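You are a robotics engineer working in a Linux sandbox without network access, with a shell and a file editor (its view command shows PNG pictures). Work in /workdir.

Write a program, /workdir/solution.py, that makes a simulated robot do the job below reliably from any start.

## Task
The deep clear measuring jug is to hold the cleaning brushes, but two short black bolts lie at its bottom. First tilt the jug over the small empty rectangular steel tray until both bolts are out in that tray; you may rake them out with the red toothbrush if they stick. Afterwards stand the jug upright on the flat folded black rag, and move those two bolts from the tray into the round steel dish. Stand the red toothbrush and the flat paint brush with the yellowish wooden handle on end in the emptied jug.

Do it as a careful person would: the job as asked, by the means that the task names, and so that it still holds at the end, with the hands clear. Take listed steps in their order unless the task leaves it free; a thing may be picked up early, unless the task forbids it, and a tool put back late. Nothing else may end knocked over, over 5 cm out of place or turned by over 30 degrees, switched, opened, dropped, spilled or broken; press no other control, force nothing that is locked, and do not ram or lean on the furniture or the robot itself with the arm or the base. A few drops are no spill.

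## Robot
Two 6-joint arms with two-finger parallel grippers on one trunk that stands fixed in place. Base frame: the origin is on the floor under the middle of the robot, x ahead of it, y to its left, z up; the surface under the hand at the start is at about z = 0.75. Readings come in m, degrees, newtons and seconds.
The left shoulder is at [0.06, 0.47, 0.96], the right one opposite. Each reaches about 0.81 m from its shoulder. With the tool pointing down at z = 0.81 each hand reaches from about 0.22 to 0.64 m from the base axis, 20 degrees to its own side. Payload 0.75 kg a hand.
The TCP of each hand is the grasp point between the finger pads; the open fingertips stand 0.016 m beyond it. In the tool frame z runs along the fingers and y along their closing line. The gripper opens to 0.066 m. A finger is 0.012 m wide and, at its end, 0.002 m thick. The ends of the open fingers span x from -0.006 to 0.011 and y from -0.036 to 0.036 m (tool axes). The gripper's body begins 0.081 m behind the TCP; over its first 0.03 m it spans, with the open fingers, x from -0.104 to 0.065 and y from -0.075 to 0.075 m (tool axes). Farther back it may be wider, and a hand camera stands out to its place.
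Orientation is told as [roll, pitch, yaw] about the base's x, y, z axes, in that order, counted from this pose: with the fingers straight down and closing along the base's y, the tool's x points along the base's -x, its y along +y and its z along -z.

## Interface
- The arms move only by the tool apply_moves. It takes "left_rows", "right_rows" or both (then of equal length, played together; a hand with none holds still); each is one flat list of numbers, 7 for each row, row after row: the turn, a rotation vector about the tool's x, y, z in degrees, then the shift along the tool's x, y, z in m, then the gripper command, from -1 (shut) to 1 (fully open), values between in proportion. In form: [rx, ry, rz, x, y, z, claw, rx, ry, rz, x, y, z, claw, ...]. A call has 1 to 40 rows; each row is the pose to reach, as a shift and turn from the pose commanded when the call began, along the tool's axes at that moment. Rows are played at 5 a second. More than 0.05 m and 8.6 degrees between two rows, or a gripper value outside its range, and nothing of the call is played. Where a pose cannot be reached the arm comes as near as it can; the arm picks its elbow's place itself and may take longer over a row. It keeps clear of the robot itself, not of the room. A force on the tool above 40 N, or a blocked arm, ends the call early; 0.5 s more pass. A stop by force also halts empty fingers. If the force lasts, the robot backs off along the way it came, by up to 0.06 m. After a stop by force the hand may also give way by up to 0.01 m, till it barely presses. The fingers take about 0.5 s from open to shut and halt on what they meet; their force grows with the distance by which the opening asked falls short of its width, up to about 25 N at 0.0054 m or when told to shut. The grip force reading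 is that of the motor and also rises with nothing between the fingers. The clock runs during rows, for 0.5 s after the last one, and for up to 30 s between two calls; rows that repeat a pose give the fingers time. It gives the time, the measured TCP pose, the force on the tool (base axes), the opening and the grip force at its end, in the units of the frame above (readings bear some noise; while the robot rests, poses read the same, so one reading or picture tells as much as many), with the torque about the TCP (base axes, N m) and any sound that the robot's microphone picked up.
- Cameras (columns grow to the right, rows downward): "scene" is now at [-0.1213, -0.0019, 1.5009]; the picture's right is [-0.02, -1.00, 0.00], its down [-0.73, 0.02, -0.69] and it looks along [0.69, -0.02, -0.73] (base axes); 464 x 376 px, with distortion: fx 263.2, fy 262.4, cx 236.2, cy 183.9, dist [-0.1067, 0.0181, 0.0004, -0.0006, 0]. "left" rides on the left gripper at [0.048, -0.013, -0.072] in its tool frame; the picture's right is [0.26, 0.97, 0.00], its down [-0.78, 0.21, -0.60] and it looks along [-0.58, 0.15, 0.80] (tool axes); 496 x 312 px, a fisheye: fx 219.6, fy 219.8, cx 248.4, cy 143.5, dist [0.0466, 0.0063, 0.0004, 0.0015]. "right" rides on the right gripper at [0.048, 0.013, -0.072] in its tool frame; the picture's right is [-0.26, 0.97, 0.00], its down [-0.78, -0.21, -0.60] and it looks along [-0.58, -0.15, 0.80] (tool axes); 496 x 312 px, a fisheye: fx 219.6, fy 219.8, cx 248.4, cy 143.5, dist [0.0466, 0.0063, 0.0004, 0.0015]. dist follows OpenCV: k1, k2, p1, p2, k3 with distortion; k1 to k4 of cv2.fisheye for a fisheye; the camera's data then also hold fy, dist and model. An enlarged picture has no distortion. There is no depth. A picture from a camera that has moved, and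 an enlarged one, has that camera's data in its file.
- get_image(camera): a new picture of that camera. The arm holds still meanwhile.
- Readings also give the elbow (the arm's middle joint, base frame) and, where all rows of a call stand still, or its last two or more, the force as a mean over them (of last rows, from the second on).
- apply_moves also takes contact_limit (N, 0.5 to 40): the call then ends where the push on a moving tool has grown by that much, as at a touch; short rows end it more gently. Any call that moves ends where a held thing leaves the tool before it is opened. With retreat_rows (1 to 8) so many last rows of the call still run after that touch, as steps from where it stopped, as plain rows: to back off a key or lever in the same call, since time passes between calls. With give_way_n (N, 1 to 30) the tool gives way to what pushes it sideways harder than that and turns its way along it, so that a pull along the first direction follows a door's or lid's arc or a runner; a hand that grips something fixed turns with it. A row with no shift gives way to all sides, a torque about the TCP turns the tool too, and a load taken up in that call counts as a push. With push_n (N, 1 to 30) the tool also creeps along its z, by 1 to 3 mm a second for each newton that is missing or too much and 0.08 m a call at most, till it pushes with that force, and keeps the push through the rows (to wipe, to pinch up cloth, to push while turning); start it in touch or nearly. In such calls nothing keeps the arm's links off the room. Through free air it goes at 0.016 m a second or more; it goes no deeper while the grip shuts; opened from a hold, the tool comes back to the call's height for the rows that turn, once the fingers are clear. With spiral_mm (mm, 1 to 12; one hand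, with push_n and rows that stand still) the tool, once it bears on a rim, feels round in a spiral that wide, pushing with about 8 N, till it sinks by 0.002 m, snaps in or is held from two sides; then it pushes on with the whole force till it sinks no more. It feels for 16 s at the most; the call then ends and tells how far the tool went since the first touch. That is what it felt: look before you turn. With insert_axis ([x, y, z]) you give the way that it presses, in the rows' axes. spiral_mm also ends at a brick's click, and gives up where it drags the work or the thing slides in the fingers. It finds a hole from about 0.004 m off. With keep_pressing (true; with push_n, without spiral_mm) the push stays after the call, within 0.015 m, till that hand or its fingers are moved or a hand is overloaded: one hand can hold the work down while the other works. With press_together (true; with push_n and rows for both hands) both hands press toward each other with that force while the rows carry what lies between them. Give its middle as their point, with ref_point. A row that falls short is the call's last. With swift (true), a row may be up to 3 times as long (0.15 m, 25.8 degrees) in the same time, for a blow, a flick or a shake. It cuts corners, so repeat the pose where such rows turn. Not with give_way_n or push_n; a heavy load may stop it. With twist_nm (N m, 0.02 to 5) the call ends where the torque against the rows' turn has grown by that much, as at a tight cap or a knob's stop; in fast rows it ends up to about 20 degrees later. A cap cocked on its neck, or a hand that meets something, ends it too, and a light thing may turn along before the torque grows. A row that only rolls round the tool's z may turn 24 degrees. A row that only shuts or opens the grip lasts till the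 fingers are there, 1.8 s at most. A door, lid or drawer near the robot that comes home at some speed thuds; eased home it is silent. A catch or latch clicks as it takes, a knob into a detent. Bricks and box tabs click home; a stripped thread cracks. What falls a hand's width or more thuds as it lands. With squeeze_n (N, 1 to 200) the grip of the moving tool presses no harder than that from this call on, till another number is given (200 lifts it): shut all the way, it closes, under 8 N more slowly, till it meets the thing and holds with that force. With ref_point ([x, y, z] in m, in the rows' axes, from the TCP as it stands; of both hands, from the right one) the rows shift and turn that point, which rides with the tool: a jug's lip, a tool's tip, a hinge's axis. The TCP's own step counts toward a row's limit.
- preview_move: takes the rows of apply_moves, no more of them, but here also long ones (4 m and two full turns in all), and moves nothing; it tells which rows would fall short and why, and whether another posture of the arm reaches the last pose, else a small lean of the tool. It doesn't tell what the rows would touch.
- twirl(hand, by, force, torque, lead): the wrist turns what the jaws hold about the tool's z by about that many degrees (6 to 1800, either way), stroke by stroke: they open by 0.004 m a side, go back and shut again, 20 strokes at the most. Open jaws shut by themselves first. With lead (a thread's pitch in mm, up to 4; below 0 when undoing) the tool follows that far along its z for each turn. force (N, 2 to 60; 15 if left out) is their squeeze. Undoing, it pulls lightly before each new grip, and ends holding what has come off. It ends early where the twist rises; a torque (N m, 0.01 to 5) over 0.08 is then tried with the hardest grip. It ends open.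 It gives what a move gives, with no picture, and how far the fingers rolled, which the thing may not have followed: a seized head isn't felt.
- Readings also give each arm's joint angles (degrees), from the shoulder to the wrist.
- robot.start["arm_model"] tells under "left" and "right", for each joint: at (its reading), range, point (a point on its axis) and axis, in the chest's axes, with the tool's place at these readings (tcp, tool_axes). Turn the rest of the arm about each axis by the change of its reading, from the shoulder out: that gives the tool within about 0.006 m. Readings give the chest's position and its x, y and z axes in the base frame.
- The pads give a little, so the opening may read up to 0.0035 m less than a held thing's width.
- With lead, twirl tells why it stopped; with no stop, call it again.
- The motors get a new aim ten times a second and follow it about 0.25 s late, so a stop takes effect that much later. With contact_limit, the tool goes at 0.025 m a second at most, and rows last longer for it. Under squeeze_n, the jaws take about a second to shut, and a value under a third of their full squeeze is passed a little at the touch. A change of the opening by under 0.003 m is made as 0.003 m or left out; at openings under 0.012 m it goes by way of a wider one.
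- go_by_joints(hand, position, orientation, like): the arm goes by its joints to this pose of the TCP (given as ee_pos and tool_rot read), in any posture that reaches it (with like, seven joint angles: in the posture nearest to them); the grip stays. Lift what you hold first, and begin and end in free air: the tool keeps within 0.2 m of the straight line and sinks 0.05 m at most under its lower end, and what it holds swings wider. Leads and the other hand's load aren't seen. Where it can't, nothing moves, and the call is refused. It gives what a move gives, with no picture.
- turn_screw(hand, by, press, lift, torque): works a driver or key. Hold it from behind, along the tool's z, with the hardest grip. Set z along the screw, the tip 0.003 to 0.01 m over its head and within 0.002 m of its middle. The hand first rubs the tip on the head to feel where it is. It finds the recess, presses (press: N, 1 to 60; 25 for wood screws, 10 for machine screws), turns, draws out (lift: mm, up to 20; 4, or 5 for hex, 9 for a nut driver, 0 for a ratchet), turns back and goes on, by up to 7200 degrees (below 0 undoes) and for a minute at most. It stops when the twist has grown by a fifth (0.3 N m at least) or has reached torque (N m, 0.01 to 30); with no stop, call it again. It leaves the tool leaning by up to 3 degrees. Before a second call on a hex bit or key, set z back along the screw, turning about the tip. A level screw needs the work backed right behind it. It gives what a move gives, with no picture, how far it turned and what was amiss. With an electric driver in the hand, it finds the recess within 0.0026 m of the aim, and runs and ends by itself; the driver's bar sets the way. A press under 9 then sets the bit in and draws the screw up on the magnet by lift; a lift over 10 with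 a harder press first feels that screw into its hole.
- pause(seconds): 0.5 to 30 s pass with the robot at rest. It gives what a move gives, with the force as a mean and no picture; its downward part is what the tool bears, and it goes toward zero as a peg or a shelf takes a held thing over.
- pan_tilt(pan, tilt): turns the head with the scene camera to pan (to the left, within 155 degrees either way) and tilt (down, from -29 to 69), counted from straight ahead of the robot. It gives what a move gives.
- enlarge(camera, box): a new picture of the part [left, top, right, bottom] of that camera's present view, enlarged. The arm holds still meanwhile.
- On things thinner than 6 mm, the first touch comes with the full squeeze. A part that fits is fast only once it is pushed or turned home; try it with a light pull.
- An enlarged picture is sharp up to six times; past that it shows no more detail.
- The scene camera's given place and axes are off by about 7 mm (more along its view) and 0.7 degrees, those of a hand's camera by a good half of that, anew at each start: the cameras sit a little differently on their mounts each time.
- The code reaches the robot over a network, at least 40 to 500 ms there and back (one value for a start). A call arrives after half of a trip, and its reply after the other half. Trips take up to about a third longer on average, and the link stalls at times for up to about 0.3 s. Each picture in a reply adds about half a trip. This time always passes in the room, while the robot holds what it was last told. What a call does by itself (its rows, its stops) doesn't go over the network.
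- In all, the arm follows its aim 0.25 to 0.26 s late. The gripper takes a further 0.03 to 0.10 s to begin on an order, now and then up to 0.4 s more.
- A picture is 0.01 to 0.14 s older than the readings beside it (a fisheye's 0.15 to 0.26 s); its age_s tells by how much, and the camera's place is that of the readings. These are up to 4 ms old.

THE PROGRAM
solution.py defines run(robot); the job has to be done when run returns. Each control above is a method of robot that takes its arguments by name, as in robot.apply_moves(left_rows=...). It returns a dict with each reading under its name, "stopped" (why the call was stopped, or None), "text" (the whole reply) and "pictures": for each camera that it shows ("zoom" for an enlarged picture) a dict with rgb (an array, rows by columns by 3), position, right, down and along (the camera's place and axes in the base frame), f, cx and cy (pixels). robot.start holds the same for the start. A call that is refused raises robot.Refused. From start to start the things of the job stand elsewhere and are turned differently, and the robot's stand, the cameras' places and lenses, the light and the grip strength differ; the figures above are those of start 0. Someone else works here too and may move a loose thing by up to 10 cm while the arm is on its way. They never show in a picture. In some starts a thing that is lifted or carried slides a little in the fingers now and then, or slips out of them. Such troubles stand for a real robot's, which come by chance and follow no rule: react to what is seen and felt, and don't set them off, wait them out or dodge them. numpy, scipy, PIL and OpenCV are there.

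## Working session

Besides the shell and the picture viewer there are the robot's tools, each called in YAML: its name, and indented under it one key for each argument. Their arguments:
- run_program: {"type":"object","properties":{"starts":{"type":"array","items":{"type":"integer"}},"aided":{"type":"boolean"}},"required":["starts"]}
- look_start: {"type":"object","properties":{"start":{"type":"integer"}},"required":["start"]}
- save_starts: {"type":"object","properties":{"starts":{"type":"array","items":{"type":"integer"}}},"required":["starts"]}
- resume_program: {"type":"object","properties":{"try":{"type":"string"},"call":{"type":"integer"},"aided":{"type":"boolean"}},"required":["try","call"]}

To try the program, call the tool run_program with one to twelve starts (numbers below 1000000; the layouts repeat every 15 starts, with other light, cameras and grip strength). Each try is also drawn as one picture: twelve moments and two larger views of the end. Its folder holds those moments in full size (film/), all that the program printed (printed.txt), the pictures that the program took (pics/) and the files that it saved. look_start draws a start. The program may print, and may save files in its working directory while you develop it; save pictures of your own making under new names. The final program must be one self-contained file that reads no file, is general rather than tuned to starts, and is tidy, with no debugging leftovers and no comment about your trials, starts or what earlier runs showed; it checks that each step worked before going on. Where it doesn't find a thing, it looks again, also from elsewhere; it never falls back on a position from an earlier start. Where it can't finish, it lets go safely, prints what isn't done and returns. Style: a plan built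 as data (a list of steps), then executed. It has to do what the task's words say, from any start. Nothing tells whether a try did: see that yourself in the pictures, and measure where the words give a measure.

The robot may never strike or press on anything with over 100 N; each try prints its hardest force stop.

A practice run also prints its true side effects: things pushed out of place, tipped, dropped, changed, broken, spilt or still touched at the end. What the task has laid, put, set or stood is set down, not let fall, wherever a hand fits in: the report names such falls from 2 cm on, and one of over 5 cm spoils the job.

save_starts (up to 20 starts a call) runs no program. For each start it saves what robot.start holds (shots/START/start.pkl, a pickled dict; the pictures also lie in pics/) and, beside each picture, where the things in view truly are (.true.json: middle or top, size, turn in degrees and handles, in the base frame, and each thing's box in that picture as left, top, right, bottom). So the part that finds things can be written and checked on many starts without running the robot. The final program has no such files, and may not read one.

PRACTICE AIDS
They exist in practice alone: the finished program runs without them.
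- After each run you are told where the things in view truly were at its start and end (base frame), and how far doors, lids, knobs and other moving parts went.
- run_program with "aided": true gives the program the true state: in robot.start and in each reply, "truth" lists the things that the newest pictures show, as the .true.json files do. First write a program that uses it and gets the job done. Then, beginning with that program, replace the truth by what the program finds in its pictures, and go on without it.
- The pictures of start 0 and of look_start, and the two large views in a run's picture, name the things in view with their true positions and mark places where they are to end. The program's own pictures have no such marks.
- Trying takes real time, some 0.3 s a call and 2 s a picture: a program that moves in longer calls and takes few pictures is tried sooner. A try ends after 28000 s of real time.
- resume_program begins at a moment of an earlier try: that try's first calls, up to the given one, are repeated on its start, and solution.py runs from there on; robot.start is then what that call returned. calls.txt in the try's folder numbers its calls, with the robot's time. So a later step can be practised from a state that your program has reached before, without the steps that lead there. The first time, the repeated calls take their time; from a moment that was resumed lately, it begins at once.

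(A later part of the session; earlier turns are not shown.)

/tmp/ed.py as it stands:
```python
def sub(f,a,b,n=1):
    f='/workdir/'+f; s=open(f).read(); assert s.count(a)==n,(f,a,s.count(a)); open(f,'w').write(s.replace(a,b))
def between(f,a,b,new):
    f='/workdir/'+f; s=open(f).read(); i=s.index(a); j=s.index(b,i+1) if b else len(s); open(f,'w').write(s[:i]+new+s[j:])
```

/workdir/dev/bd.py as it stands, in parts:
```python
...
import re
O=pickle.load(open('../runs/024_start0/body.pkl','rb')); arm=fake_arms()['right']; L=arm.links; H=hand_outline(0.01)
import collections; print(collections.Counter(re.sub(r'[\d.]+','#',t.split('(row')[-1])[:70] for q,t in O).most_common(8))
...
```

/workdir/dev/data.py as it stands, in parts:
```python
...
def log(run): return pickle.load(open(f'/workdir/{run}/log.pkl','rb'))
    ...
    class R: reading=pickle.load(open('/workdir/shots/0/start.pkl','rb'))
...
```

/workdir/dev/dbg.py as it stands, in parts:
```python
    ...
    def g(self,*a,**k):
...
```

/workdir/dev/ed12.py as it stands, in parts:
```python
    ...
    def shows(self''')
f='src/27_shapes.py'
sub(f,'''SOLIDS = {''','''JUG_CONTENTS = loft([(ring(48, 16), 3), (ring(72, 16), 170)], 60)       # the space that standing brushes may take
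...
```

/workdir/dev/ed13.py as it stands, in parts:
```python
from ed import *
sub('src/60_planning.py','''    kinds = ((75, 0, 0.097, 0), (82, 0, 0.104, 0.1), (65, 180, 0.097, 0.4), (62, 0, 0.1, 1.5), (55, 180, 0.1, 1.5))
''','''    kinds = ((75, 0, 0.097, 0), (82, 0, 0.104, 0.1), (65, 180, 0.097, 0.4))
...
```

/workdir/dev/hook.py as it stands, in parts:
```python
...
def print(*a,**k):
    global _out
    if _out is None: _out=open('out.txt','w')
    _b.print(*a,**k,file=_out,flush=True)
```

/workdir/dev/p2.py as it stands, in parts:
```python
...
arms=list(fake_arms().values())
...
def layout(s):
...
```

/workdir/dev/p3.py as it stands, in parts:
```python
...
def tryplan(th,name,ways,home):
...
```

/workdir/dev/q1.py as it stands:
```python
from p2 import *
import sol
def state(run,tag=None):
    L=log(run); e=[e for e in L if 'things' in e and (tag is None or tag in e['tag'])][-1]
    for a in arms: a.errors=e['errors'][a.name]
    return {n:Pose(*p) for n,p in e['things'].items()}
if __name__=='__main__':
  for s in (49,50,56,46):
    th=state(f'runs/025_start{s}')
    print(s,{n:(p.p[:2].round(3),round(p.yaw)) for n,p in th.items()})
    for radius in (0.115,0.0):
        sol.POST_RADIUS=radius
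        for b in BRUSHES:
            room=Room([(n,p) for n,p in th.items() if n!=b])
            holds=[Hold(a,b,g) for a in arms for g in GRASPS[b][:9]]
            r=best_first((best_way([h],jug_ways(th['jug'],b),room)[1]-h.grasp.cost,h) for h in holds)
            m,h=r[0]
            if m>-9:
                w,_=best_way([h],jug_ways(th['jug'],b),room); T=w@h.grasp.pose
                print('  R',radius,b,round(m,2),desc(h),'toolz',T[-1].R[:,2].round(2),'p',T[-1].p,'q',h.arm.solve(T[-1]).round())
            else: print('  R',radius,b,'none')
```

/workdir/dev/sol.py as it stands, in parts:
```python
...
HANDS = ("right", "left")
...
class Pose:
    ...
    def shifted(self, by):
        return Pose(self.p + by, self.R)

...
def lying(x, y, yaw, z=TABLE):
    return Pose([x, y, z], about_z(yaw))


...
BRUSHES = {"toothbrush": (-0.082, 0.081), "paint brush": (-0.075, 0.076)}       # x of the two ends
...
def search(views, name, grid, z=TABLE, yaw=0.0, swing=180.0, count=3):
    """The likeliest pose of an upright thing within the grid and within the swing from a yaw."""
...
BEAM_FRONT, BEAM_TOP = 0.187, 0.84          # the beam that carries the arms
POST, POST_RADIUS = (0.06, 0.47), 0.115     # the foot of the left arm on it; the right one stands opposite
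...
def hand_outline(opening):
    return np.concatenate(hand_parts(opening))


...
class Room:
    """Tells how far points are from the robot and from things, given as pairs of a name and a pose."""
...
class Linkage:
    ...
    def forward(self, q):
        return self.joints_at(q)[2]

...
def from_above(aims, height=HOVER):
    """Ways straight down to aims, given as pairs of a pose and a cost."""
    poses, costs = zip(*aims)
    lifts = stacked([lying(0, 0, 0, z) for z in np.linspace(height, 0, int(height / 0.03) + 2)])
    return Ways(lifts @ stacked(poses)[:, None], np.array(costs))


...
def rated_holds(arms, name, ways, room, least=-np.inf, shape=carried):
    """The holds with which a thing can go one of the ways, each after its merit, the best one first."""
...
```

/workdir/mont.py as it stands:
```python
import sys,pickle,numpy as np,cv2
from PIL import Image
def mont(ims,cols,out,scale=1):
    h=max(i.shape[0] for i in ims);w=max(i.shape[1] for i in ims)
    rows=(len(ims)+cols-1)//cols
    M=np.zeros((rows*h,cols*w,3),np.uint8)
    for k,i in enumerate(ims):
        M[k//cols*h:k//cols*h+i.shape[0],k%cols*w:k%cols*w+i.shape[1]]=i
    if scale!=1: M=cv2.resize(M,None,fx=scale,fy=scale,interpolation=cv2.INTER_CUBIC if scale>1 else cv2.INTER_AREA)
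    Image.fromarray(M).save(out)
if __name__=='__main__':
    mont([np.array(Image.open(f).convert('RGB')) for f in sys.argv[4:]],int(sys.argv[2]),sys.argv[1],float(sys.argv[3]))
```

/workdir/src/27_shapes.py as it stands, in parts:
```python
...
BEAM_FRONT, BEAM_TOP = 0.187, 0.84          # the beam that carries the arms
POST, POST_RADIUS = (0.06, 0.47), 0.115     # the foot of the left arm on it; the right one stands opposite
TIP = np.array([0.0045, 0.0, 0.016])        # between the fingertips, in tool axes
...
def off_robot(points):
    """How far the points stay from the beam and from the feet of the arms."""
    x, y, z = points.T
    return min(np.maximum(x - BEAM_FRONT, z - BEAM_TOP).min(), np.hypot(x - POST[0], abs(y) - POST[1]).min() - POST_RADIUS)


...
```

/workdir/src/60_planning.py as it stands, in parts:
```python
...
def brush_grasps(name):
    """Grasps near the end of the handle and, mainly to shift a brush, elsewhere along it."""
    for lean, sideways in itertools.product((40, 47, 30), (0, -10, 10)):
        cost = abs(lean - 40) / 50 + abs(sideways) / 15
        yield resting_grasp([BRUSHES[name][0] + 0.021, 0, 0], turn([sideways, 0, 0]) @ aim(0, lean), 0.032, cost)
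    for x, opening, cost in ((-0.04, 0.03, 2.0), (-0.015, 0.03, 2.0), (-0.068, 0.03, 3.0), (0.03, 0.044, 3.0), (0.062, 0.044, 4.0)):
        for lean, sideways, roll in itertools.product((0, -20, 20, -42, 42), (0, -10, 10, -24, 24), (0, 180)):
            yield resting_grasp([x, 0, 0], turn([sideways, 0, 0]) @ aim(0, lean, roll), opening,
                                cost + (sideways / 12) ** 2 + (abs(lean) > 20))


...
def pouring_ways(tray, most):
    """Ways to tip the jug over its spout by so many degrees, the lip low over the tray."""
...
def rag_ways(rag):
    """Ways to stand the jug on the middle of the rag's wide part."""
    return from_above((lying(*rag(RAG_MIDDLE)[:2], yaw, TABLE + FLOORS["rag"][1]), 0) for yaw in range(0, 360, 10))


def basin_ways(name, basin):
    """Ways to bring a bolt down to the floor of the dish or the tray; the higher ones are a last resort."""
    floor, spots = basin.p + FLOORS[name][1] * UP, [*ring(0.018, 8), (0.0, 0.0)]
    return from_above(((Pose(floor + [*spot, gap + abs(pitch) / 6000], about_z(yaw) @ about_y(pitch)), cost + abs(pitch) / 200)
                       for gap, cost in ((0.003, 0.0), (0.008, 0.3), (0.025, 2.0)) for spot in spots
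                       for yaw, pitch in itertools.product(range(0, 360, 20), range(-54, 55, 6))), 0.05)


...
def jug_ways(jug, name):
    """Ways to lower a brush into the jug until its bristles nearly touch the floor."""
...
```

```bash
cd /workdir/dev && cat exp_body.py; cat ../runs/024_start0/out.txt 2>/dev/null | cut -c1-200 | head -60
```

```text
def run(robot):
    import re, pickle
    rig=Rig(robot); out=[]
    def prev(arm,poses):
        back=arm.told.inverse()
        rows=[[*turn_vector((back@o).R),*(back@o).p,-0.7] for o in poses]
        try: r=robot.preview_move(**{arm.name+'_rows':np.ravel(rows).tolist()})
        except robot.Refused as e: return 'REFUSED '+str(e)
        return r['text']
    rig.use(None)
    rng=np.random.default_rng(0); arm=rig.arms['right']; L=arm.links
    arm.set_opening(0.01)
    first=True
    for k in range(600):
        q0=np.array([rng.uniform(-10,75),rng.uniform(0,20),rng.uniform(85,100),rng.uniform(-100,100),rng.uniform(40,120),rng.uniform(-170,170)])
        q1=q0.copy(); q1[1]=rng.uniform(-25,25); q1[2]=170
        home=L.inverse(arm.told)
        qs=np.r_[np.linspace(home,q0,7)[1:],np.linspace(q0,q1,31)[1:]]
        t=prev(arm,[L.forward(q) for q in qs])
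        out.append((qs,t))
    r=robot.preview_move(right_rows=[0,0,0,0,0,0.5,1]); print({k:v for k,v in r.items()})
    pickle.dump(out,open('body.pkl','wb'))
  #1 t=2.4 r n=9 p=[ 0.259 -0.63   1.101] z=[ 0.01 -0.   -1.  ] q=[-39. -19. 102.   0.  97.  -4.] w=0.0661 gf=0.0 F=[-7.0, 7.4, -10.3]
  #2 t=6.3 l n=16 p=[0.26  0.63  1.101] z=[ 0. -0. -1.] q=[-39. -19. 102.   0.  97.  -4.] w=0.0661 gf=0.1 F=[-7.5, -7.8, -9.1]
  #3 t=8.0 r n=3 p=[ 0.259 -0.63   1.101] z=[ 0.  0. -1.] q=[-39. -19. 102.   0.  97.  -4.] w=0.0104 gf=0.1 F=[-4.4, 2.8, -4.9]
{'stopped': None, 'text': 'every row is in reach', 'every row is in reach': '', 'truth': [{'name': 'measuring jug', 'centre': [0.45, -0.115, 0.822], 'size': [0.173, 0.12, 0.145], 'yaw': -90.0, 'tilt':
```

```bash
cd /workdir/dev && export OMP_NUM_THREADS=1 OPENBLAS_NUM_THREADS=1; ls ../runs/024_start0; cat > q2.py <<'EOF'
from p2 import *
import re,sol,collections
out=pickle.load(open('../runs/024_start0/body.pkl','rb'))
print(collections.Counter(re.sub(r'[-\d.]+','#',t)[:160] for _,t in out).most_common(6))
arm=arms[0]; L=arm.links; O=hand_outline(0.0104)
rows=[]
for qs,t in out:
    m=re.search(r'rows? (\d+)',t)
    if not m: continue
    k=int(m.group(1))-1
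    if k<7: continue
    if min((qs[k]-L.low).min(),(L.high-qs[k]).min())<0: continue
    P=L.forward(qs[k])(O); x,y,z=P.T
    rad=np.hypot(x-POST[0],abs(y)-POST[1]); i=rad.argmin()
    beam=np.maximum(x-BEAM_FRONT,z-BEAM_TOP).min()
    rows.append((beam,rad[i],z[i],*[np.maximum(rad-POST_RADIUS,z-top).min() for top in (0.9,0.96,1.0)],qs[k][2]))
rows=np.array(rows); print(len(rows)); 
r=rows[rows[:,0]>0.002]; print(len(r)); print(np.percentile(r,[0,10,50,90,100],axis=0))
EOF
python3 q2.py
```

```text
body.pkl
calls.txt
film
film.png
out.txt
pics
printed.txt
solution.py
[('every row is in reach', 51), ('right hand would fall short: row #, #, #, #, #, #, #, #, #, #, #, #, #, #, #, #, #, #, #, #, #, #, #, #, #, #, #, #, #, #, # (row #: joint # at its end (# is at', 49), ("right hand would fall short: row #, #, #, #, #, # (row #: the arm would meet the robot's body; short by # m and # degrees; no clear posture reaches the last pos", 43), ("right hand would fall short: row #, #, #, #, #, #, # (row #: the arm would meet the robot's body; short by # m and # degrees; no clear posture reaches the last ", 43), ('right hand would fall short: row #, #, #, #, #, #, #, #, #, #, #, #, #, #, #, #, #, #, #, #, #, #, #, #, #, #, #, #, #, #, #, # (row #: joint # at its end (# is', 40), ("right hand would fall short: row #, #, #, #, # (row #: the arm would meet the robot's body; short by # m and # degrees; no clear posture reaches the last pose f", 37)]
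438
276
[[  0.003   0.01    0.855  -0.034  -0.052  -0.069  93.782]
 [  0.01    0.041   0.899  -0.019  -0.043  -0.058 139.472]
 [  0.035   0.064   0.957  -0.005  -0.025  -0.039 155.467]
 [  0.088   0.105   1.023   0.039  -0.     -0.009 167.264]
 [  0.26    0.324   1.222   0.259   0.225   0.21  170.   ]]
```

```bash
cd /workdir/dev && export OMP_NUM_THREADS=1 OPENBLAS_NUM_THREADS=1; cat > ed14.py <<'EOF'
from ed import *
sub('src/27_shapes.py','''POST, POST_RADIUS = (0.06, 0.47), 0.115     # the foot of the left arm on it; the right one stands opposite''',
'''POST, POST_RADIUS = (0.06, 0.47, 0.96), 0.115       # the top of the left arm's foot; the right one stands opposite''')
sub('src/27_shapes.py','''    return min(np.maximum(x - BEAM_FRONT, z - BEAM_TOP).min(), np.hypot(x - POST[0], abs(y) - POST[1]).min() - POST_RADIUS)
''','''    beam = np.maximum(x - BEAM_FRONT, z - BEAM_TOP)
    posts = np.maximum(np.hypot(x - POST[0], abs(y) - POST[1]) - POST_RADIUS, z - POST[2])
    return min(beam.min(), posts.min())
''')
sub('src/60_planning.py','(0, -10, 10, -24, 24)','(0, -8, 8, -15, 15)')
sub('src/60_planning.py','cost + (sideways / 12) ** 2 + (abs(lean) > 20)','cost + (sideways / 10) ** 2 + (abs(lean) > 20)')
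EOF
python3 ed14.py; cd ..; ./build.sh dev/dbg.py; cd dev; cat > reg2.py <<'EOF'
from p3 import *
for s in map(int,sys.argv[1:]):
    th=layout(s); home=th['jug'].p; out=[]
    out.append(tryplan(th,'jug',pouring_ways(th['tray'],125),home)[0])
    r,j,_=tryplan(th,'jug',rag_ways(th['rag']),home); out.append(r); th['jug']=j or th['jug']
    th['bolt']=th['tray']@lying(0.03,0.02,40*s,0.002); out.append(tryplan(th,'bolt',basin_ways('dish',th['dish']),home)[0]); del th['bolt']
    for b in BRUSHES:
        r,p,_=tryplan(th,b,jug_ways(th['jug'],b),home); out.append(r); th[b]=p or th[b]
    print(s,out,flush=True)
EOF
(python3 reg2.py 0 1 2 3 4 5 6 7 > o1.txt &  python3 reg2.py 8 9 10 11 12 13 14 > o2.txt; wait); cat o1.txt o2.txt; python3 q1.py | grep -v "R 0.0"
```

```text
0 ['direct m3.4', 'direct m3.5', 'direct m3.3', 'direct m3.5', 'detour(c0.7) m3.5']
1 ['direct m3.4', 'detour(c0.0) m3.8', 'direct m3.2', 'detour(c0.0) m3.8', 'direct m3.5']
2 ['direct m3.4', 'direct m3.6', 'direct m3.1', 'direct m3.5', 'direct m2.7']
3 ['direct m3.4', 'detour(c0.0) m3.8', 'direct m3.4', 'direct m3.8', 'detour(c2.6) m3.8']
4 ['direct m3.4', 'direct m3.5', 'direct m3.5', 'direct m2.4', 'detour(c0.2) m3.5']
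5 ['direct m3.4', 'detour(c0.0) m3.6', 'direct m3.3', 'detour(c2.0) m3.8', 'detour(c0.2) m3.8']
6 ['direct m3.4', 'detour(c0.0) m3.8', 'direct m3.0', 'direct m3.3', 'detour(c0.0) m3.8']
7 ['direct m3.4', 'direct m3.2', 'direct m3.1', 'direct m3.1', 'direct m3.0']
8 ['direct m3.4', 'direct m3.8', 'direct m3.2', 'direct m3.5', 'detour(c2.6) m3.5']
9 ['direct m3.4', 'direct m4.0', 'direct m3.2', 'direct m3.5', 'direct m3.0']
10 ['direct m3.4', 'direct m3.8', 'direct m3.2', 'detour(c2.0) m3.6', 'direct m2.9']
11 ['direct m3.3', 'direct m3.9', 'detour(c0.3) m3.4', 'direct m3.5', 'detour(c0.2) m3.7']
12 ['direct m3.4', 'direct m3.9', 'direct m3.6', 'direct m3.6', 'direct m3.2']
13 ['direct m3.4', 'direct m3.7', 'direct m3.1', 'direct m3.2', 'direct m2.7']
14 ['direct m3.4', 'direct m3.7', 'direct m3.2', 'direct m3.3', 'direct m2.6']
49 {'tray': (array([ 0.431, -0.276]), -179), 'dish': (array([ 0.633, -0.066]), 0), 'rag': (array([0.359, 0.295]), -130), 'paint brush': (array([ 0.28 , -0.103]), -154), 'jug': (array([0.32 , 0.248]), 129)}
  R 0.115 toothbrush 1.81 l z=[ 0.64  0.   -0.77] p=[-68.   0.  15.] up=0 toolz [-0.46 -0.46 -0.75] p [0.297 0.225 0.911] q [ 25.  12. 114.  40.  76.  51.]
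  R 0.115 paint brush 1.75 l z=[ 0.64  0.   -0.77] p=[-61.   0.  15.] up=0 toolz [ 0.33  0.57 -0.75] p [0.335 0.274 0.899] q [ 56.  15. 112. -37.  78. -47.]
50 {'tray': (array([ 0.434, -0.274]), -179), 'dish': (array([ 0.645, -0.055]), 0), 'rag': (array([0.349, 0.285]), 169), 'toothbrush': (array([0.297, 0.042]), 0), 'paint brush': (array([ 0.278, -0.112]), 178), 'jug': (array([0.288, 0.296]), 171)}
  R 0.115 toothbrush 1.81 l z=[ 0.64  0.   -0.77] p=[-68.   0.  15.] up=0 toolz [-0.46 -0.46 -0.75] p [0.266 0.273 0.911] q [ 18.   5. 124.  42.  76.  44.]
  R 0.115 paint brush 1.76 l z=[ 0.64  0.   -0.77] p=[-61.   0.  15.] up=0 toolz [-0.46 -0.46 -0.75] p [0.267 0.275 0.899] q [ 18.   7. 125.  42.  74.  43.]
56 {'tray': (array([ 0.426, -0.182]), -180), 'dish': (array([0.609, 0.057]), 0), 'rag': (array([0.332, 0.435]), -80), 'toothbrush': (array([0.341, 0.009]), -89), 'paint brush': (array([0.266, 0.023]), 128), 'jug': (array([0.338, 0.377]), 131)}
  R 0.115 toothbrush 1.82 l z=[ 0.64  0.   -0.77] p=[-68.   0.  15.] up=0 toolz [ 0.17  0.63 -0.75] p [0.346 0.407 0.911] q [ 36.   5. 125. -38.  74. -45.]
  R 0.115 paint brush 1.75 l z=[ 0.64  0.   -0.77] p=[-61.   0.  15.] up=0 toolz [ 0.    0.66 -0.75] p [0.338 0.407 0.899] q [ 34.  10. 121. -32.  79. -36.]
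46 {'tray': (array([ 0.427, -0.279]), -180), 'dish': (array([ 0.63, -0.04]), 0), 'rag': (array([0.342, 0.315]), -55), 'jug': (array([0.371, 0.269]), 180)}
  R 0.115 toothbrush 1.82 l z=[ 0.64  0.   -0.77] p=[-68.   0.  15.] up=0 toolz [-0.46 -0.46 -0.75] p [0.348 0.246 0.911] q [ 18.  18. 105.  39.  80.  55.]
  R 0.115 paint brush 1.77 l z=[ 0.64  0.   -0.77] p=[-61.   0.  15.] up=0 toolz [-0.33 -0.57 -0.75] p [0.356 0.242 0.899] q [ 17.  16. 111.  45.  70.  61.]
```

```bash
cd /workdir/dev && export OMP_NUM_THREADS=1 OPENBLAS_NUM_THREADS=1; cat > errs.py <<'EOF'
from data import *
E=[]
for run in sorted(glob.glob('/workdir/runs/02[0135]_*')):
    try: L=log(run[9:])
    except Exception: continue
    E.append((run[14:],L[-1]['errors']))
pickle.dump(E,open('errs.pkl','wb')); print(len(E)); A=np.array([e[h] for _,e in E for h in HANDS]); print(A.std(0).round(1)); print(abs(A).max(0).round(1))
EOF
python3 errs.py; cat > q3.py <<'EOF'
from p3 import *
E=pickle.load(open('errs.pkl','rb')); rng=np.random.default_rng(0)
s=int(sys.argv[1]); th=layout(s); b='paint brush'; out=[]
for run,e in E:
    for a in arms: a.errors=e[a.name]
    t={n:p.shifted(np.r_[rng.normal(size=2)*0.004,0]) if n==b else p for n,p in th.items() if n not in('jug','toothbrush')}
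    room=Room([(n,p) for n,p in t.items() if n!=b])
    st=rated_holds(arms,b,from_above([(t[b],0)]),room,shape=bare)
    if not st: out.append((round(t[b].p[0],3),None)); continue
    m,h=st[0]; g=h.grasp.pose
    out.append((round(t[b].p[0],3),round(m,1),round(abs(math.degrees(math.asin(g.R[2,1])))),len(st)))
print(s,sorted([tuple(None if x is None else float(x) for x in o) for o in out],key=lambda o:o[0]))
EOF
(python3 q3.py 3 > o1.txt & python3 q3.py 8 > o2.txt; wait); cat o1.txt o2.txt
```

```text
48
[0.5 0.1 0.2 2.3 1.4 2.3 2.9 1.2 1.3 3.6 2.6 4.  0.2 0.2 0.1]
[ 1.7  0.3  0.4  7.   3.8  5.3  9.8  3.7  3.6 10.1  7.6 11.9  0.6  0.6  0.2]
3 [(0.23, -0.9, 8.0, 32.0), (0.234, -0.9, 8.0, 29.0), (0.234, -0.9, 8.0, 30.0), (0.234, -0.9, 8.0, 29.0), (0.234, -0.9, 8.0, 22.0), (0.234, -0.9, 8.0, 30.0), (0.235, -0.9, 8.0, 28.0), (0.236, -0.9, 8.0, 26.0), (0.236, -0.9, 8.0, 26.0), (0.236, -0.9, 8.0, 27.0), (0.236, -0.9, 8.0, 26.0), (0.236, -0.9, 8.0, 26.0), (0.236, -0.9, 8.0, 27.0), (0.237, -0.9, 8.0, 26.0), (0.237, -0.9, 8.0, 26.0), (0.237, -0.9, 8.0, 26.0), (0.237, -0.9, 8.0, 26.0), (0.237, -0.9, 8.0, 25.0), (0.237, -0.9, 8.0, 25.0), (0.237, -0.9, 8.0, 25.0), (0.238, -0.9, 8.0, 26.0), (0.238, -0.9, 8.0, 25.0), (0.238, -0.9, 8.0, 27.0), (0.239, -0.9, 8.0, 26.0), (0.239, -0.9, 8.0, 25.0), (0.239, -0.9, 8.0, 27.0), (0.24, -0.9, 8.0, 25.0), (0.24, -0.8, 8.0, 22.0), (0.24, -0.8, 8.0, 22.0), (0.24, -0.8, 8.0, 19.0), (0.24, -0.8, 8.0, 20.0), (0.24, -0.8, 8.0, 22.0), (0.24, -0.8, 8.0, 21.0), (0.241, -0.8, 8.0, 20.0), (0.241, -0.8, 8.0, 20.0), (0.241, -0.8, 8.0, 20.0), (0.242, -0.8, 8.0, 18.0), (0.242, -0.8, 8.0, 17.0), (0.242, -0.8, 8.0, 17.0), (0.243, -0.8, 8.0, 16.0), (0.243, -0.8, 8.0, 15.0), (0.244, -0.8, 8.0, 15.0), (0.244, -0.8, 8.0, 15.0), (0.245, -0.8, 8.0, 15.0), (0.245, -0.8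, 8.0, 16.0), (0.246, -0.8, 8.0, 15.0), (0.246, -0.9, 8.0, 13.0), (0.246, -1.1, 8.0, 13.0)]
8 [(0.239, -0.9, 8.0, 26.0), (0.243, -0.8, 8.0, 20.0), (0.243, -0.8, 8.0, 21.0), (0.243, -0.8, 8.0, 21.0), (0.243, -0.8, 8.0, 20.0), (0.243, -0.8, 8.0, 21.0), (0.244, -0.8, 8.0, 20.0), (0.245, -0.8, 8.0, 19.0), (0.245, -0.8, 8.0, 20.0), (0.245, -0.8, 8.0, 20.0), (0.245, -0.8, 8.0, 20.0), (0.245, -0.8, 8.0, 20.0), (0.245, -0.8, 8.0, 20.0), (0.246, -0.8, 8.0, 20.0), (0.246, -0.8, 8.0, 20.0), (0.246, -0.8, 8.0, 20.0), (0.246, -0.8, 8.0, 20.0), (0.246, -0.8, 8.0, 19.0), (0.246, -0.8, 8.0, 19.0), (0.246, -0.8, 8.0, 19.0), (0.247, -0.8, 8.0, 20.0), (0.247, -0.8, 8.0, 20.0), (0.247, -0.8, 8.0, 20.0), (0.248, -0.8, 8.0, 20.0), (0.248, -0.8, 8.0, 20.0), (0.248, -0.8, 8.0, 20.0), (0.249, -0.9, 8.0, 19.0), (0.249, -0.8, 8.0, 19.0), (0.249, -0.8, 8.0, 18.0), (0.249, -0.8, 8.0, 17.0), (0.249, -0.8, 8.0, 18.0), (0.249, -0.8, 8.0, 17.0), (0.249, -0.9, 8.0, 20.0), (0.25, -0.8, 8.0, 20.0), (0.25, -0.8, 8.0, 19.0), (0.25, -0.8, 8.0, 20.0), (0.251, -0.7, 8.0, 18.0), (0.251, -0.7, 8.0, 21.0), (0.251, -0.9, 8.0, 15.0), (0.252, -0.7, 8.0, 19.0), (0.252, -0.7, 8.0, 19.0), (0.253, -0.7, 8.0, 21.0), (0.253, -0.7, 8.0, 21.0), (0.254, -0.7, 8.0, 22.0), (0.254, -0.7, 8.0, 22.0), (0.255, 0.5, 10.0, 24.0), (0.255, 0.4, 10.0, 20.0), (0.255, 0.5, 10.0, 20.0)]
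```

```bash
cd /workdir/dev && export OMP_NUM_THREADS=1 OPENBLAS_NUM_THREADS=1; (timeout 560 python3 p3.py 1 14 > o1.txt & timeout 560 python3 p3.py 2 14 > o2.txt; wait); cat o1.txt o2.txt | wc -l; grep -h "NO" o1.txt o2.txt; cat o1.txt o2.txt | grep -o "detour(c[0-9.]*)" | sort | uniq -c
```

```text
112
2 tooth [ 0.4   -0.261] 176 jug [0.416 0.178] 120 NOSTART 1s
3 tooth [0.316 0.231] 139 jug [0.377 0.288] 120 NOSTART 1s
      3 detour(c0.0)
      3 detour(c0.2)
      3 detour(c0.7)
      5 detour(c0.9)
     32 detour(c2.0)
      9 detour(c2.6)
      4 detour(c3.0)
      3 detour(c3.6)
      5 detour(c4.0)
      3 detour(c4.2)
      1 detour(c4.6)
      1 detour(c5.0)
      1 detour(c5.2)
      2 detour(c6.2)
```

run_program:
  starts: [49,50,53,56,57,58,61,62,63,65,66,68]
  aided: true

```text
start 49: the program ran to its end; ended at 797 s after 339 calls; force stops 0; side effects: none; picture: runs/026_start49/film.png
truly, at the start (base frame, m): measuring jug middle [0.45, -0.015, 0.822], turned -90.0 degrees; small steel tray middle [0.43, -0.28, 0.766], turned -90.0 degrees; folded dark rag middle [0.36, 0.291, 0.757], turned -129.0 degrees; steel parts dish middle [0.631, -0.071, 0.771], turned 11.0 degrees; old toothbrush middle [0.291, 0.008, 0.757], turned 141.0 degrees; parts brush middle [0.279, -0.106, 0.754], turned -155.0 degrees
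truly, at the end (base frame, m): measuring jug middle [0.333, 0.245, 0.827], turned -3.0 degrees; small steel tray middle [0.43, -0.28, 0.766], turned -90.0 degrees; folded dark rag middle [0.36, 0.291, 0.757], turned -129.0 degrees; short bolt middle [0.627, -0.081, 0.769], turned -137.0 degrees; steel parts dish middle [0.631, -0.071, 0.771], turned 11.0 degrees; short bolt middle [0.622, -0.046, 0.769], turned -162.0 degrees; old toothbrush middle [0.292, 0.225, 0.84], turned 41.0 degrees; parts brush middle [0.336, 0.278, 0.833], turned -121.0 degrees; unwashed fork leg middle [0.283, -0.838, 0.772], turned -90.0 degrees; green cloth middle [0.437, -0.506, 0.762], its own corners [[0.346, -0.53, 0.751], [0.424, -0.582, 0.751], [0.491, -0.472, 0.751], [0.333, -0.475, 0.751]], 46% lying open; red screwdriver middle [0.527, 0.73, 0.77], turned -32.0 degrees; fork inner tube middle [0.372, -0.89, 0.762], turned 0.0 degrees
The job is done.
END clock 796.9 calls 339 pictures 141 cpu 163

start 50: the program ran to its end; ended at 753 s after 324 calls; force stops 0; side effects: none; picture: runs/026_start50/film.png
truly, at the start (base frame, m): measuring jug middle [0.45, -0.015, 0.822], turned -90.0 degrees; small steel tray middle [0.43, -0.28, 0.766], turned -90.0 degrees; folded dark rag middle [0.343, 0.282, 0.757], turned 167.0 degrees; steel parts dish middle [0.642, -0.065, 0.771], turned -93.0 degrees; old toothbrush middle [0.295, 0.038, 0.757], turned 0.0 degrees; parts brush middle [0.276, -0.117, 0.754], turned 176.0 degrees
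truly, at the end (base frame, m): measuring jug middle [0.307, 0.293, 0.827], turned 0.0 degrees; small steel tray middle [0.43, -0.28, 0.766], turned -90.0 degrees; folded dark rag middle [0.343, 0.282, 0.757], turned 167.0 degrees; short bolt middle [0.659, -0.076, 0.769], turned 179.0 degrees; steel parts dish middle [0.642, -0.065, 0.771], turned -93.0 degrees; short bolt middle [0.623, -0.068, 0.769], turned 55.0 degrees; old toothbrush middle [0.309, 0.323, 0.84], turned -120.0 degrees; parts brush middle [0.266, 0.266, 0.833], turned 44.0 degrees; unwashed fork leg middle [0.283, -0.838, 0.772], turned -90.0 degrees; green cloth middle [0.437, -0.505, 0.762], its own corners [[0.346, -0.53, 0.751], [0.424, -0.582, 0.751], [0.491, -0.472, 0.751], [0.333, -0.475, 0.751]], 46% lying open; red screwdriver middle [0.527, 0.73, 0.77], turned -32.0 degrees; fork inner tube middle [0.373, -0.89, 0.762], turned 0.0 degrees
truly, parts that move: blow gun trigger turns from 0 (shut) to 20 (open) degrees: -0 at the start, -0 to -0 on the way, -0 at the end
The job is done.
END clock 752.8 calls 324 pictures 141 cpu 173

start 53: the program ran to its end; ended at 592 s after 303 calls; force stops 0; side effects: none; picture: runs/026_start53/film.png
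truly, at the start (base frame, m): measuring jug middle [0.45, -0.115, 0.822], turned -90.0 degrees; small steel tray middle [0.43, -0.38, 0.766], turned -90.0 degrees; folded dark rag middle [0.356, 0.153, 0.757], turned 164.0 degrees; short bolt middle [0.45, -0.092, 0.759], turned -90.0 degrees; steel parts dish middle [0.712, -0.185, 0.771], turned 132.0 degrees; short bolt middle [0.45, -0.132, 0.759], turned -90.0 degrees; old toothbrush middle [0.289, -0.1, 0.757], turned 128.0 degrees; parts brush middle [0.248, -0.297, 0.754], turned -89.0 degrees
truly, at the end (base frame, m): measuring jug middle [0.308, 0.161, 0.827], turned -50.0 degrees; small steel tray middle [0.43, -0.38, 0.766], turned -90.0 degrees; folded dark rag middle [0.356, 0.153, 0.757], turned 164.0 degrees; short bolt middle [0.73, -0.184, 0.769], turned -171.0 degrees; steel parts dish middle [0.712, -0.185, 0.771], turned 132.0 degrees; short bolt middle [0.698, -0.2, 0.769], turned 13.0 degrees; old toothbrush middle [0.264, 0.166, 0.837], turned 45.0 degrees; parts brush middle [0.317, 0.202, 0.833], turned -133.0 degrees; green cloth middle [0.437, -0.605, 0.762], its own corners [[0.346, -0.63, 0.751], [0.424, -0.682, 0.751], [0.491, -0.572, 0.751], [0.333, -0.575, 0.751]], 46% lying open; red screwdriver middle [0.527, 0.63, 0.77], turned -32.0 degrees; unwashed fork leg middle [0.283, -0.938, 0.772], turned -90.0 degrees; ratchet handle middle [0.579, 0.722, 0.804], turned -165.0 degrees; club hammer middle [0.662, 0.707, 0.789], turned -163.0 degrees
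truly, parts that move: blow gun trigger turns from 0 (shut) to 20 (open) degrees: -0 at the start, -0 to -0 on the way, -0 at the end
The job is done.
END clock 592.4 calls 303 pictures 133 cpu 146

start 56: the program ran to its end; ended at 1000 s after 437 calls; force stops 0; side effects: none; picture: runs/026_start56/film.png
truly, at the start (base frame, m): measuring jug middle [0.45, 0.085, 0.822], turned -90.0 degrees; small steel tray middle [0.43, -0.18, 0.766], turned -90.0 degrees; folded dark rag middle [0.33, 0.436, 0.757], turned -80.0 degrees; steel parts dish middle [0.61, 0.06, 0.771], turned -92.0 degrees; old toothbrush middle [0.34, 0.008, 0.757], turned -90.0 degrees; parts brush middle [0.268, 0.023, 0.754], turned 130.0 degrees
truly, at the end (base frame, m): measuring jug middle [0.351, 0.374, 0.827], turned -42.0 degrees; small steel tray middle [0.43, -0.18, 0.766], turned -90.0 degrees; folded dark rag middle [0.33, 0.436, 0.757], turned -80.0 degrees; short bolt middle [0.588, 0.074, 0.769], turned 120.0 degrees; steel parts dish middle [0.61, 0.06, 0.771], turned -92.0 degrees; short bolt middle [0.633, 0.055, 0.769], turned -33.0 degrees; old toothbrush middle [0.343, 0.419, 0.84], turned -102.0 degrees; parts brush middle [0.323, 0.355, 0.832], turned 59.0 degrees; unwashed fork leg middle [0.283, -0.738, 0.772], turned -90.0 degrees; fork inner tube middle [0.372, -0.79, 0.762], turned 0.0 degrees; fork inner tube middle [0.412, -0.79, 0.762], turned 0.0 degrees; fork spring middle [0.457, -0.8, 0.758], turned 0.0 degrees; green cloth middle [0.437, -0.406, 0.762], its own corners [[0.346, -0.43, 0.751], [0.424, -0.482, 0.751], [0.491, -0.372, 0.751], [0.333, -0.375, 0.751]], 46% lying open; fork spring middle [0.485, -0.8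, 0.758], turned 0.0 degrees
While trying to move the first bolt into the dish: the fingers missed the bolt.
The job is done.
END clock 1000.0 calls 437 pictures 187 cpu 315

start 57: the program ran to its end; ended at 548 s after 286 calls; force stops 0; side effects: none; picture: runs/026_start57/film.png
truly, at the start (base frame, m): measuring jug middle [0.45, -0.065, 0.822], turned -90.0 degrees; small steel tray middle [0.43, -0.33, 0.766], turned -90.0 degrees; folded dark rag middle [0.361, 0.134, 0.757], turned 179.0 degrees; steel parts dish middle [0.62, -0.09, 0.771], turned -169.0 degrees; old toothbrush middle [0.295, -0.047, 0.757], turned 132.0 degrees; parts brush middle [0.28, -0.207, 0.754], turned -90.0 degrees
truly, at the end (base frame, m): measuring jug middle [0.29, 0.127, 0.827], turned -138.0 degrees; small steel tray middle [0.43, -0.33, 0.766], turned -90.0 degrees; folded dark rag middle [0.361, 0.134, 0.757], turned 179.0 degrees; short bolt middle [0.621, -0.09, 0.769], turned -161.0 degrees; steel parts dish middle [0.62, -0.09, 0.771], turned -169.0 degrees; short bolt middle [0.594, -0.119, 0.769], turned -119.0 degrees; old toothbrush middle [0.263, 0.127, 0.838], turned 42.0 degrees; parts brush middle [0.329, 0.166, 0.832], turned -139.0 degrees; green cloth middle [0.437, -0.556, 0.762], its own corners [[0.346, -0.58, 0.751], [0.424, -0.632, 0.751], [0.491, -0.522, 0.751], [0.333, -0.525, 0.751]], 46% lying open; unwashed fork leg middle [0.283, -0.888, 0.772], turned -90.0 degrees; red screwdriver middle [0.527, 0.68, 0.77], turned -32.0 degrees
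The job is done.
END clock 547.8 calls 286 pictures 125 cpu 133

start 58: the program ran to its end; ended at 643 s after 308 calls; force stops 0; side effects: none; picture: runs/026_start58/film.png
truly, at the start (base frame, m): measuring jug middle [0.45, -0.115, 0.822], turned -90.0 degrees; small steel tray middle [0.43, -0.38, 0.766], turned -90.0 degrees; folded dark rag middle [0.399, 0.237, 0.757], turned -109.0 degrees; short bolt middle [0.45, -0.093, 0.759], turned -90.0 degrees; steel parts dish middle [0.715, -0.173, 0.771], turned -26.0 degrees; short bolt middle [0.45, -0.133, 0.759], turned -90.0 degrees; old toothbrush middle [0.292, -0.109, 0.757], turned 166.0 degrees; parts brush middle [0.28, -0.257, 0.754], turned -90.0 degrees; green cloth middle [0.437, -0.606, 0.762], its own corners [[0.346, -0.63, 0.751], [0.424, -0.682, 0.751], [0.491, -0.572, 0.751], [0.333, -0.575, 0.751]], 46% lying open
truly, at the end (base frame, m): measuring jug middle [0.385, 0.174, 0.827], turned -60.0 degrees; small steel tray middle [0.43, -0.38, 0.766], turned -90.0 degrees; folded dark rag middle [0.4, 0.237, 0.757], turned -109.0 degrees; short bolt middle [0.722, -0.155, 0.769], turned 16.0 degrees; steel parts dish middle [0.715, -0.173, 0.771], turned -26.0 degrees; short bolt middle [0.706, -0.185, 0.769], turned 7.0 degrees; old toothbrush middle [0.392, 0.169, 0.834], turned 163.0 degrees; parts brush middle [0.4, 0.216, 0.833], turned -131.0 degrees; green cloth middle [0.437, -0.606, 0.762], its own corners [[0.346, -0.63, 0.751], [0.424, -0.682, 0.751], [0.491, -0.572, 0.751], [0.333, -0.575, 0.751]], 46% lying open; red screwdriver middle [0.527, 0.63, 0.77], turned -32.0 degrees; unwashed fork leg middle [0.283, -0.938, 0.772], turned -90.0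 degrees
truly, parts that move: blow gun trigger turns from 0 (shut) to 20 (open) degrees: -0 at the start, -0 to -0 on the way, -0 at the end
While trying to stand the toothbrush in the jug: the right arm was stopped: stopped in row 6 (right hand): the held thing left the tool; the commanded pose is now the measured one.
The job is done.
END clock 642.6 calls 308 pictures 137 cpu 157

start 61: the program ran to its end; ended at 706 s after 335 calls; force stops 0; side effects: none; picture: runs/026_start61/film.png
truly, at the start (base frame, m): measuring jug middle [0.45, -0.015, 0.822], turned -90.0 degrees; small steel tray middle [0.43, -0.28, 0.766], turned -90.0 degrees; folded dark rag middle [0.349, 0.315, 0.757], turned -55.0 degrees; steel parts dish middle [0.631, -0.041, 0.771], turned 134.0 degrees; old toothbrush middle [0.283, 0.012, 0.757], turned 150.0 degrees; parts brush middle [0.256, -0.165, 0.754], turned -112.0 degrees
truly, at the end (base frame, m): measuring jug middle [0.385, 0.254, 0.827], turned -83.0 degrees; small steel tray middle [0.43, -0.28, 0.766], turned -90.0 degrees; folded dark rag middle [0.349, 0.315, 0.757], turned -55.0 degrees; short bolt middle [0.59, -0.05, 0.769], turned -157.0 degrees; steel parts dish middle [0.631, -0.041, 0.771], turned 134.0 degrees; short bolt middle [0.62, -0.059, 0.769], turned -149.0 degrees; old toothbrush middle [0.356, 0.247, 0.84], turned 46.0 degrees; parts brush middle [0.398, 0.302, 0.833], turned -122.0 degrees; unwashed fork leg middle [0.283, -0.838, 0.772], turned -90.0 degrees; green cloth middle [0.437, -0.506, 0.762], its own corners [[0.346, -0.53, 0.751], [0.424, -0.582, 0.751], [0.491, -0.472, 0.751], [0.333, -0.475, 0.751]], 46% lying open; red screwdriver middle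 [0.527, 0.73, 0.77], turned -32.0 degrees; fork inner tube middle [0.372, -0.89, 0.762], turned 0.0 degrees
truly, parts that move: blow gun trigger turns from 0 (shut) to 20 (open) degrees: -0 at the start, -0 to -0 on the way, -0 at the end
While trying to stand the paint brush in the jug: the left arm was stopped: stopped in row 11 (left hand): the held thing left the tool; the commanded pose is now the measured one.
The job is done.
END clock 705.8 calls 335 pictures 145 cpu 192

start 62: the program ran to its end; ended at 732 s after 302 calls; force stops 0; side effects: none; picture: runs/026_start62/film.png
truly, at the start (base frame, m): measuring jug middle [0.45, -0.115, 0.822], turned -90.0 degrees; small steel tray middle [0.43, -0.38, 0.766], turned -90.0 degrees; folded dark rag middle [0.362, 0.16, 0.757], turned 18.0 degrees; short bolt middle [0.45, -0.093, 0.759], turned -90.0 degrees; steel parts dish middle [0.713, -0.179, 0.771], turned -47.0 degrees; short bolt middle [0.45, -0.133, 0.759], turned -90.0 degrees; old toothbrush middle [0.34, -0.192, 0.757], turned -90.0 degrees; parts brush middle [0.28, -0.257, 0.754], turned -90.0 degrees
truly, at the end (base frame, m): measuring jug middle [0.421, 0.166, 0.827], turned -60.0 degrees; small steel tray middle [0.43, -0.38, 0.766], turned -90.0 degrees; folded dark rag middle [0.362, 0.161, 0.757], turned 18.0 degrees; short bolt middle [0.7, -0.199, 0.769], turned -178.0 degrees; steel parts dish middle [0.713, -0.179, 0.771], turned -47.0 degrees; short bolt middle [0.702, -0.162, 0.769], turned 41.0 degrees; old toothbrush middle [0.437, 0.202, 0.839], turned -142.0 degrees; parts brush middle [0.389, 0.152, 0.833], turned 46.0 degrees; green cloth middle [0.437, -0.606, 0.762], its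 own corners [[0.346, -0.63, 0.751], [0.424, -0.682, 0.751], [0.491, -0.572, 0.751], [0.333, -0.575, 0.751]], 46% lying open; red screwdriver middle [0.527, 0.63, 0.77], turned -32.0 degrees; unwashed fork leg middle [0.283, -0.938, 0.772], turned -90.0 degrees; ratchet handle middle [0.579, 0.722, 0.804], turned -165.0 degrees; club hammer middle [0.662, 0.707, 0.789], turned -163.0 degrees
truly, parts that move: blow gun trigger turns from 0 (shut) to 20 (open) degrees: -0 at the start, -0 to -0 on the way, -0 at the end
The job is done.
END clock 731.6 calls 302 pictures 133 cpu 153

start 63: the program ran to its end; ended at 650 s after 310 calls; force stops 0; side effects: none; picture: runs/026_start63/film.png
truly, at the start (base frame, m): measuring jug middle [0.45, -0.015, 0.822], turned -90.0 degrees; small steel tray middle [0.43, -0.28, 0.766], turned -90.0 degrees; folded dark rag middle [0.349, 0.338, 0.757], turned -61.0 degrees; short bolt middle [0.45, 0.008, 0.759], turned -90.0 degrees; steel parts dish middle [0.711, -0.215, 0.771], turned -90.0 degrees; short bolt middle [0.45, -0.032, 0.759], turned -90.0 degrees; old toothbrush middle [0.281, -0.036, 0.757], turned -125.0 degrees; parts brush middle [0.239, -0.225, 0.754], turned -89.0 degrees; green cloth middle [0.437, -0.505, 0.762], its own corners [[0.346, -0.53, 0.751], [0.424, -0.582, 0.751], [0.491, -0.472, 0.751], [0.333, -0.475, 0.751]], 46% lying open
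truly, at the end (base frame, m): measuring jug middle [0.377, 0.274, 0.827], turned -69.0 degrees; small steel tray middle [0.43, -0.28, 0.766], turned -90.0 degrees; folded dark rag middle [0.349, 0.338, 0.757], turned -61.0 degrees; short bolt middle [0.736, -0.22, 0.769], turned 157.0 degrees; steel parts dish middle [0.711, -0.215, 0.771], turned -90.0 degrees; short bolt middle [0.695, -0.217, 0.769], turned -164.0 degrees; old toothbrush middle [0.388, 0.318, 0.84], turned -121.0 degrees; parts brush middle [0.346, 0.262, 0.833], turned 45.0 degrees; unwashed fork leg middle [0.283, -0.838, 0.772], turned -90.0 degrees; green cloth middle [0.437, -0.505, 0.762], its own corners [[0.346, -0.53, 0.751], [0.424, -0.582, 0.751], [0.491, -0.472, 0.751], [0.333, -0.475, 0.751]], 46% lying open; red screwdriver middle [0.527, 0.73, 0.77], turned -32.0 degrees; fork inner tube middle [0.373, -0.89, 0.762], turned 0.0 degrees
truly, parts that move: blow gun trigger turns from 0 (shut) to 20 (open) degrees: -0 at the start, -0 to -0 on the way, -0 at the end
The job is done.
END clock 649.8 calls 310 pictures 133 cpu 149

start 65: the program ran to its end; ended at 742 s after 349 calls; force stops 0; side effects: none; picture: runs/026_start65/film.png
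truly, at the start (base frame, m): measuring jug middle [0.45, -0.015, 0.822], turned -90.0 degrees; small steel tray middle [0.43, -0.28, 0.766], turned -90.0 degrees; folded dark rag middle [0.343, 0.282, 0.757], turned 167.0 degrees; steel parts dish middle [0.642, -0.065, 0.771], turned -93.0 degrees; old toothbrush middle [0.295, 0.038, 0.757], turned 0.0 degrees; parts brush middle [0.276, -0.117, 0.754], turned 176.0 degrees
truly, at the end (base frame, m): measuring jug middle [0.299, 0.288, 0.827], turned -40.0 degrees; small steel tray middle [0.43, -0.28, 0.766], turned -90.0 degrees; folded dark rag middle [0.343, 0.282, 0.757], turned 167.0 degrees; short bolt middle [0.623, -0.068, 0.769], turned -142.0 degrees; steel parts dish middle [0.642, -0.065, 0.771], turned -93.0 degrees; short bolt middle [0.63, -0.077, 0.769], turned -143.0 degrees; old toothbrush middle [0.261, 0.277, 0.839], turned 46.0 degrees; parts brush middle [0.305, 0.329, 0.833], turned -120.0 degrees; unwashed fork leg middle [0.283, -0.838, 0.772], turned -90.0 degrees; green cloth middle [0.437, -0.505, 0.762], its own corners [[0.346, -0.53, 0.751], [0.424, -0.582, 0.751], [0.491, -0.472, 0.751], [0.333, -0.475, 0.751]], 46% lying open; red screwdriver middle [0.527, 0.73, 0.77], turned -32.0 degrees; fork inner tube middle [0.373, -0.89, 0.762], turned 0.0 degrees
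truly, parts that move: blow gun trigger turns from 0 (shut) to 20 (open) degrees: -0 at the start, -0 to -0 on the way, -0 at the end
While trying to stand the toothbrush in the jug: the left arm was stopped: stopped in row 6 (left hand): the held thing left the tool; the commanded pose is now the measured one.
The job is done.
END clock 741.9 calls 349 pictures 153 cpu 222

start 66: the program ran to its end; ended at 643 s after 329 calls; force stops 0; side effects: none; picture: runs/026_start66/film.png
truly, at the start (base frame, m): measuring jug middle [0.45, -0.015, 0.822], turned -90.0 degrees; small steel tray middle [0.47, -0.266, 0.766], turned 177.0 degrees; folded dark rag middle [0.353, 0.28, 0.757], turned -33.0 degrees; short bolt middle [0.45, 0.008, 0.759], turned -90.0 degrees; steel parts dish middle [0.707, -0.151, 0.771], turned -125.0 degrees; old toothbrush middle [0.34, -0.091, 0.757], turned -90.0 degrees; parts brush middle [0.276, -0.107, 0.754], turned 90.0 degrees
truly, at the end (base frame, m): measuring jug middle [0.394, 0.231, 0.827], turned -88.0 degrees; small steel tray middle [0.471, -0.266, 0.766], turned 177.0 degrees; folded dark rag middle [0.353, 0.28, 0.757], turned -33.0 degrees; short bolt middle [0.706, -0.135, 0.769], turned -138.0 degrees; steel parts dish middle [0.707, -0.151, 0.771], turned -125.0 degrees; short bolt middle [0.694, -0.162, 0.769], turned -161.0 degrees; old toothbrush middle [0.408, 0.275, 0.839], turned -120.0 degrees; parts brush middle [0.373, 0.223, 0.831], turned 46.0 degrees; unwashed fork leg middle [0.283, -0.838, 0.772], turned -90.0 degrees; green cloth middle [0.437, -0.505, 0.762], its own corners [[0.346, -0.53, 0.751], [0.424, -0.582, 0.751], [0.491, -0.472, 0.751], [0.333,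 -0.475, 0.751]], 46% lying open; red screwdriver middle [0.527, 0.73, 0.77], turned -32.0 degrees; fork inner tube middle [0.373, -0.89, 0.762], turned 0.0 degrees; fork inner tube middle [0.413, -0.89, 0.762], turned 0.0 degrees
truly, parts that move: blow gun trigger turns from 0 (shut) to 20 (open) degrees: -0 at the start, -0 to -0 on the way, -0 at the end
The job is done.
END clock 642.5 calls 329 pictures 135 cpu 199

start 68: the program ran to its end; ended at 666 s after 308 calls; force stops 0; side effects: none; picture: runs/026_start68/film.png
truly, at the start (base frame, m): measuring jug middle [0.45, -0.115, 0.822], turned -90.0 degrees; small steel tray middle [0.43, -0.38, 0.766], turned -90.0 degrees; folded dark rag middle [0.356, 0.153, 0.757], turned 164.0 degrees; short bolt middle [0.45, -0.093, 0.759], turned -90.0 degrees; steel parts dish middle [0.712, -0.185, 0.771], turned 132.0 degrees; short bolt middle [0.45, -0.133, 0.759], turned -90.0 degrees; old toothbrush middle [0.289, -0.1, 0.757], turned 128.0 degrees; parts brush middle [0.248, -0.297, 0.754], turned -89.0 degrees; green cloth middle [0.437, -0.606, 0.762], its own corners [[0.346, -0.63, 0.751], [0.424, -0.682, 0.751], [0.491, -0.572, 0.751], [0.333, -0.575, 0.751]], 46% lying open
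truly, at the end (base frame, m): measuring jug middle [0.31, 0.158, 0.827], turned -51.0 degrees; small steel tray middle [0.43, -0.38, 0.766], turned -90.0 degrees; folded dark rag middle [0.356, 0.153, 0.757], turned 164.0 degrees; short bolt middle [0.737, -0.169, 0.769], turned -158.0 degrees; steel parts dish middle [0.712, -0.185, 0.771], turned 132.0 degrees; short bolt middle [0.7, -0.198, 0.769], turned 42.0 degrees; old toothbrush middle [0.295, 0.145, 0.833], turned 44.0 degrees; parts brush middle [0.266, 0.158, 0.833], turned 14.0 degrees; green cloth middle [0.437, -0.606, 0.762], its own corners [[0.346, -0.63, 0.751], [0.424, -0.682, 0.751], [0.491, -0.572, 0.751], [0.333, -0.575, 0.751]], 46% lying open; red screwdriver middle [0.527, 0.63, 0.77], turned -32.0 degrees; unwashed fork leg middle [0.283, -0.938, 0.772], turned -90.0 degrees; ratchet handle middle [0.579, 0.722, 0.804], turned -165.0 degrees; club hammer middle [0.662, 0.707, 0.789], turned -163.0 degrees
truly, parts that move: blow gun trigger turns from 0 (shut) to 20 (open) degrees: -0 at the start, -0 to -0 on the way, -0 at the end
The job is done.
END clock 665.8 calls 308 pictures 133 cpu 154
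```

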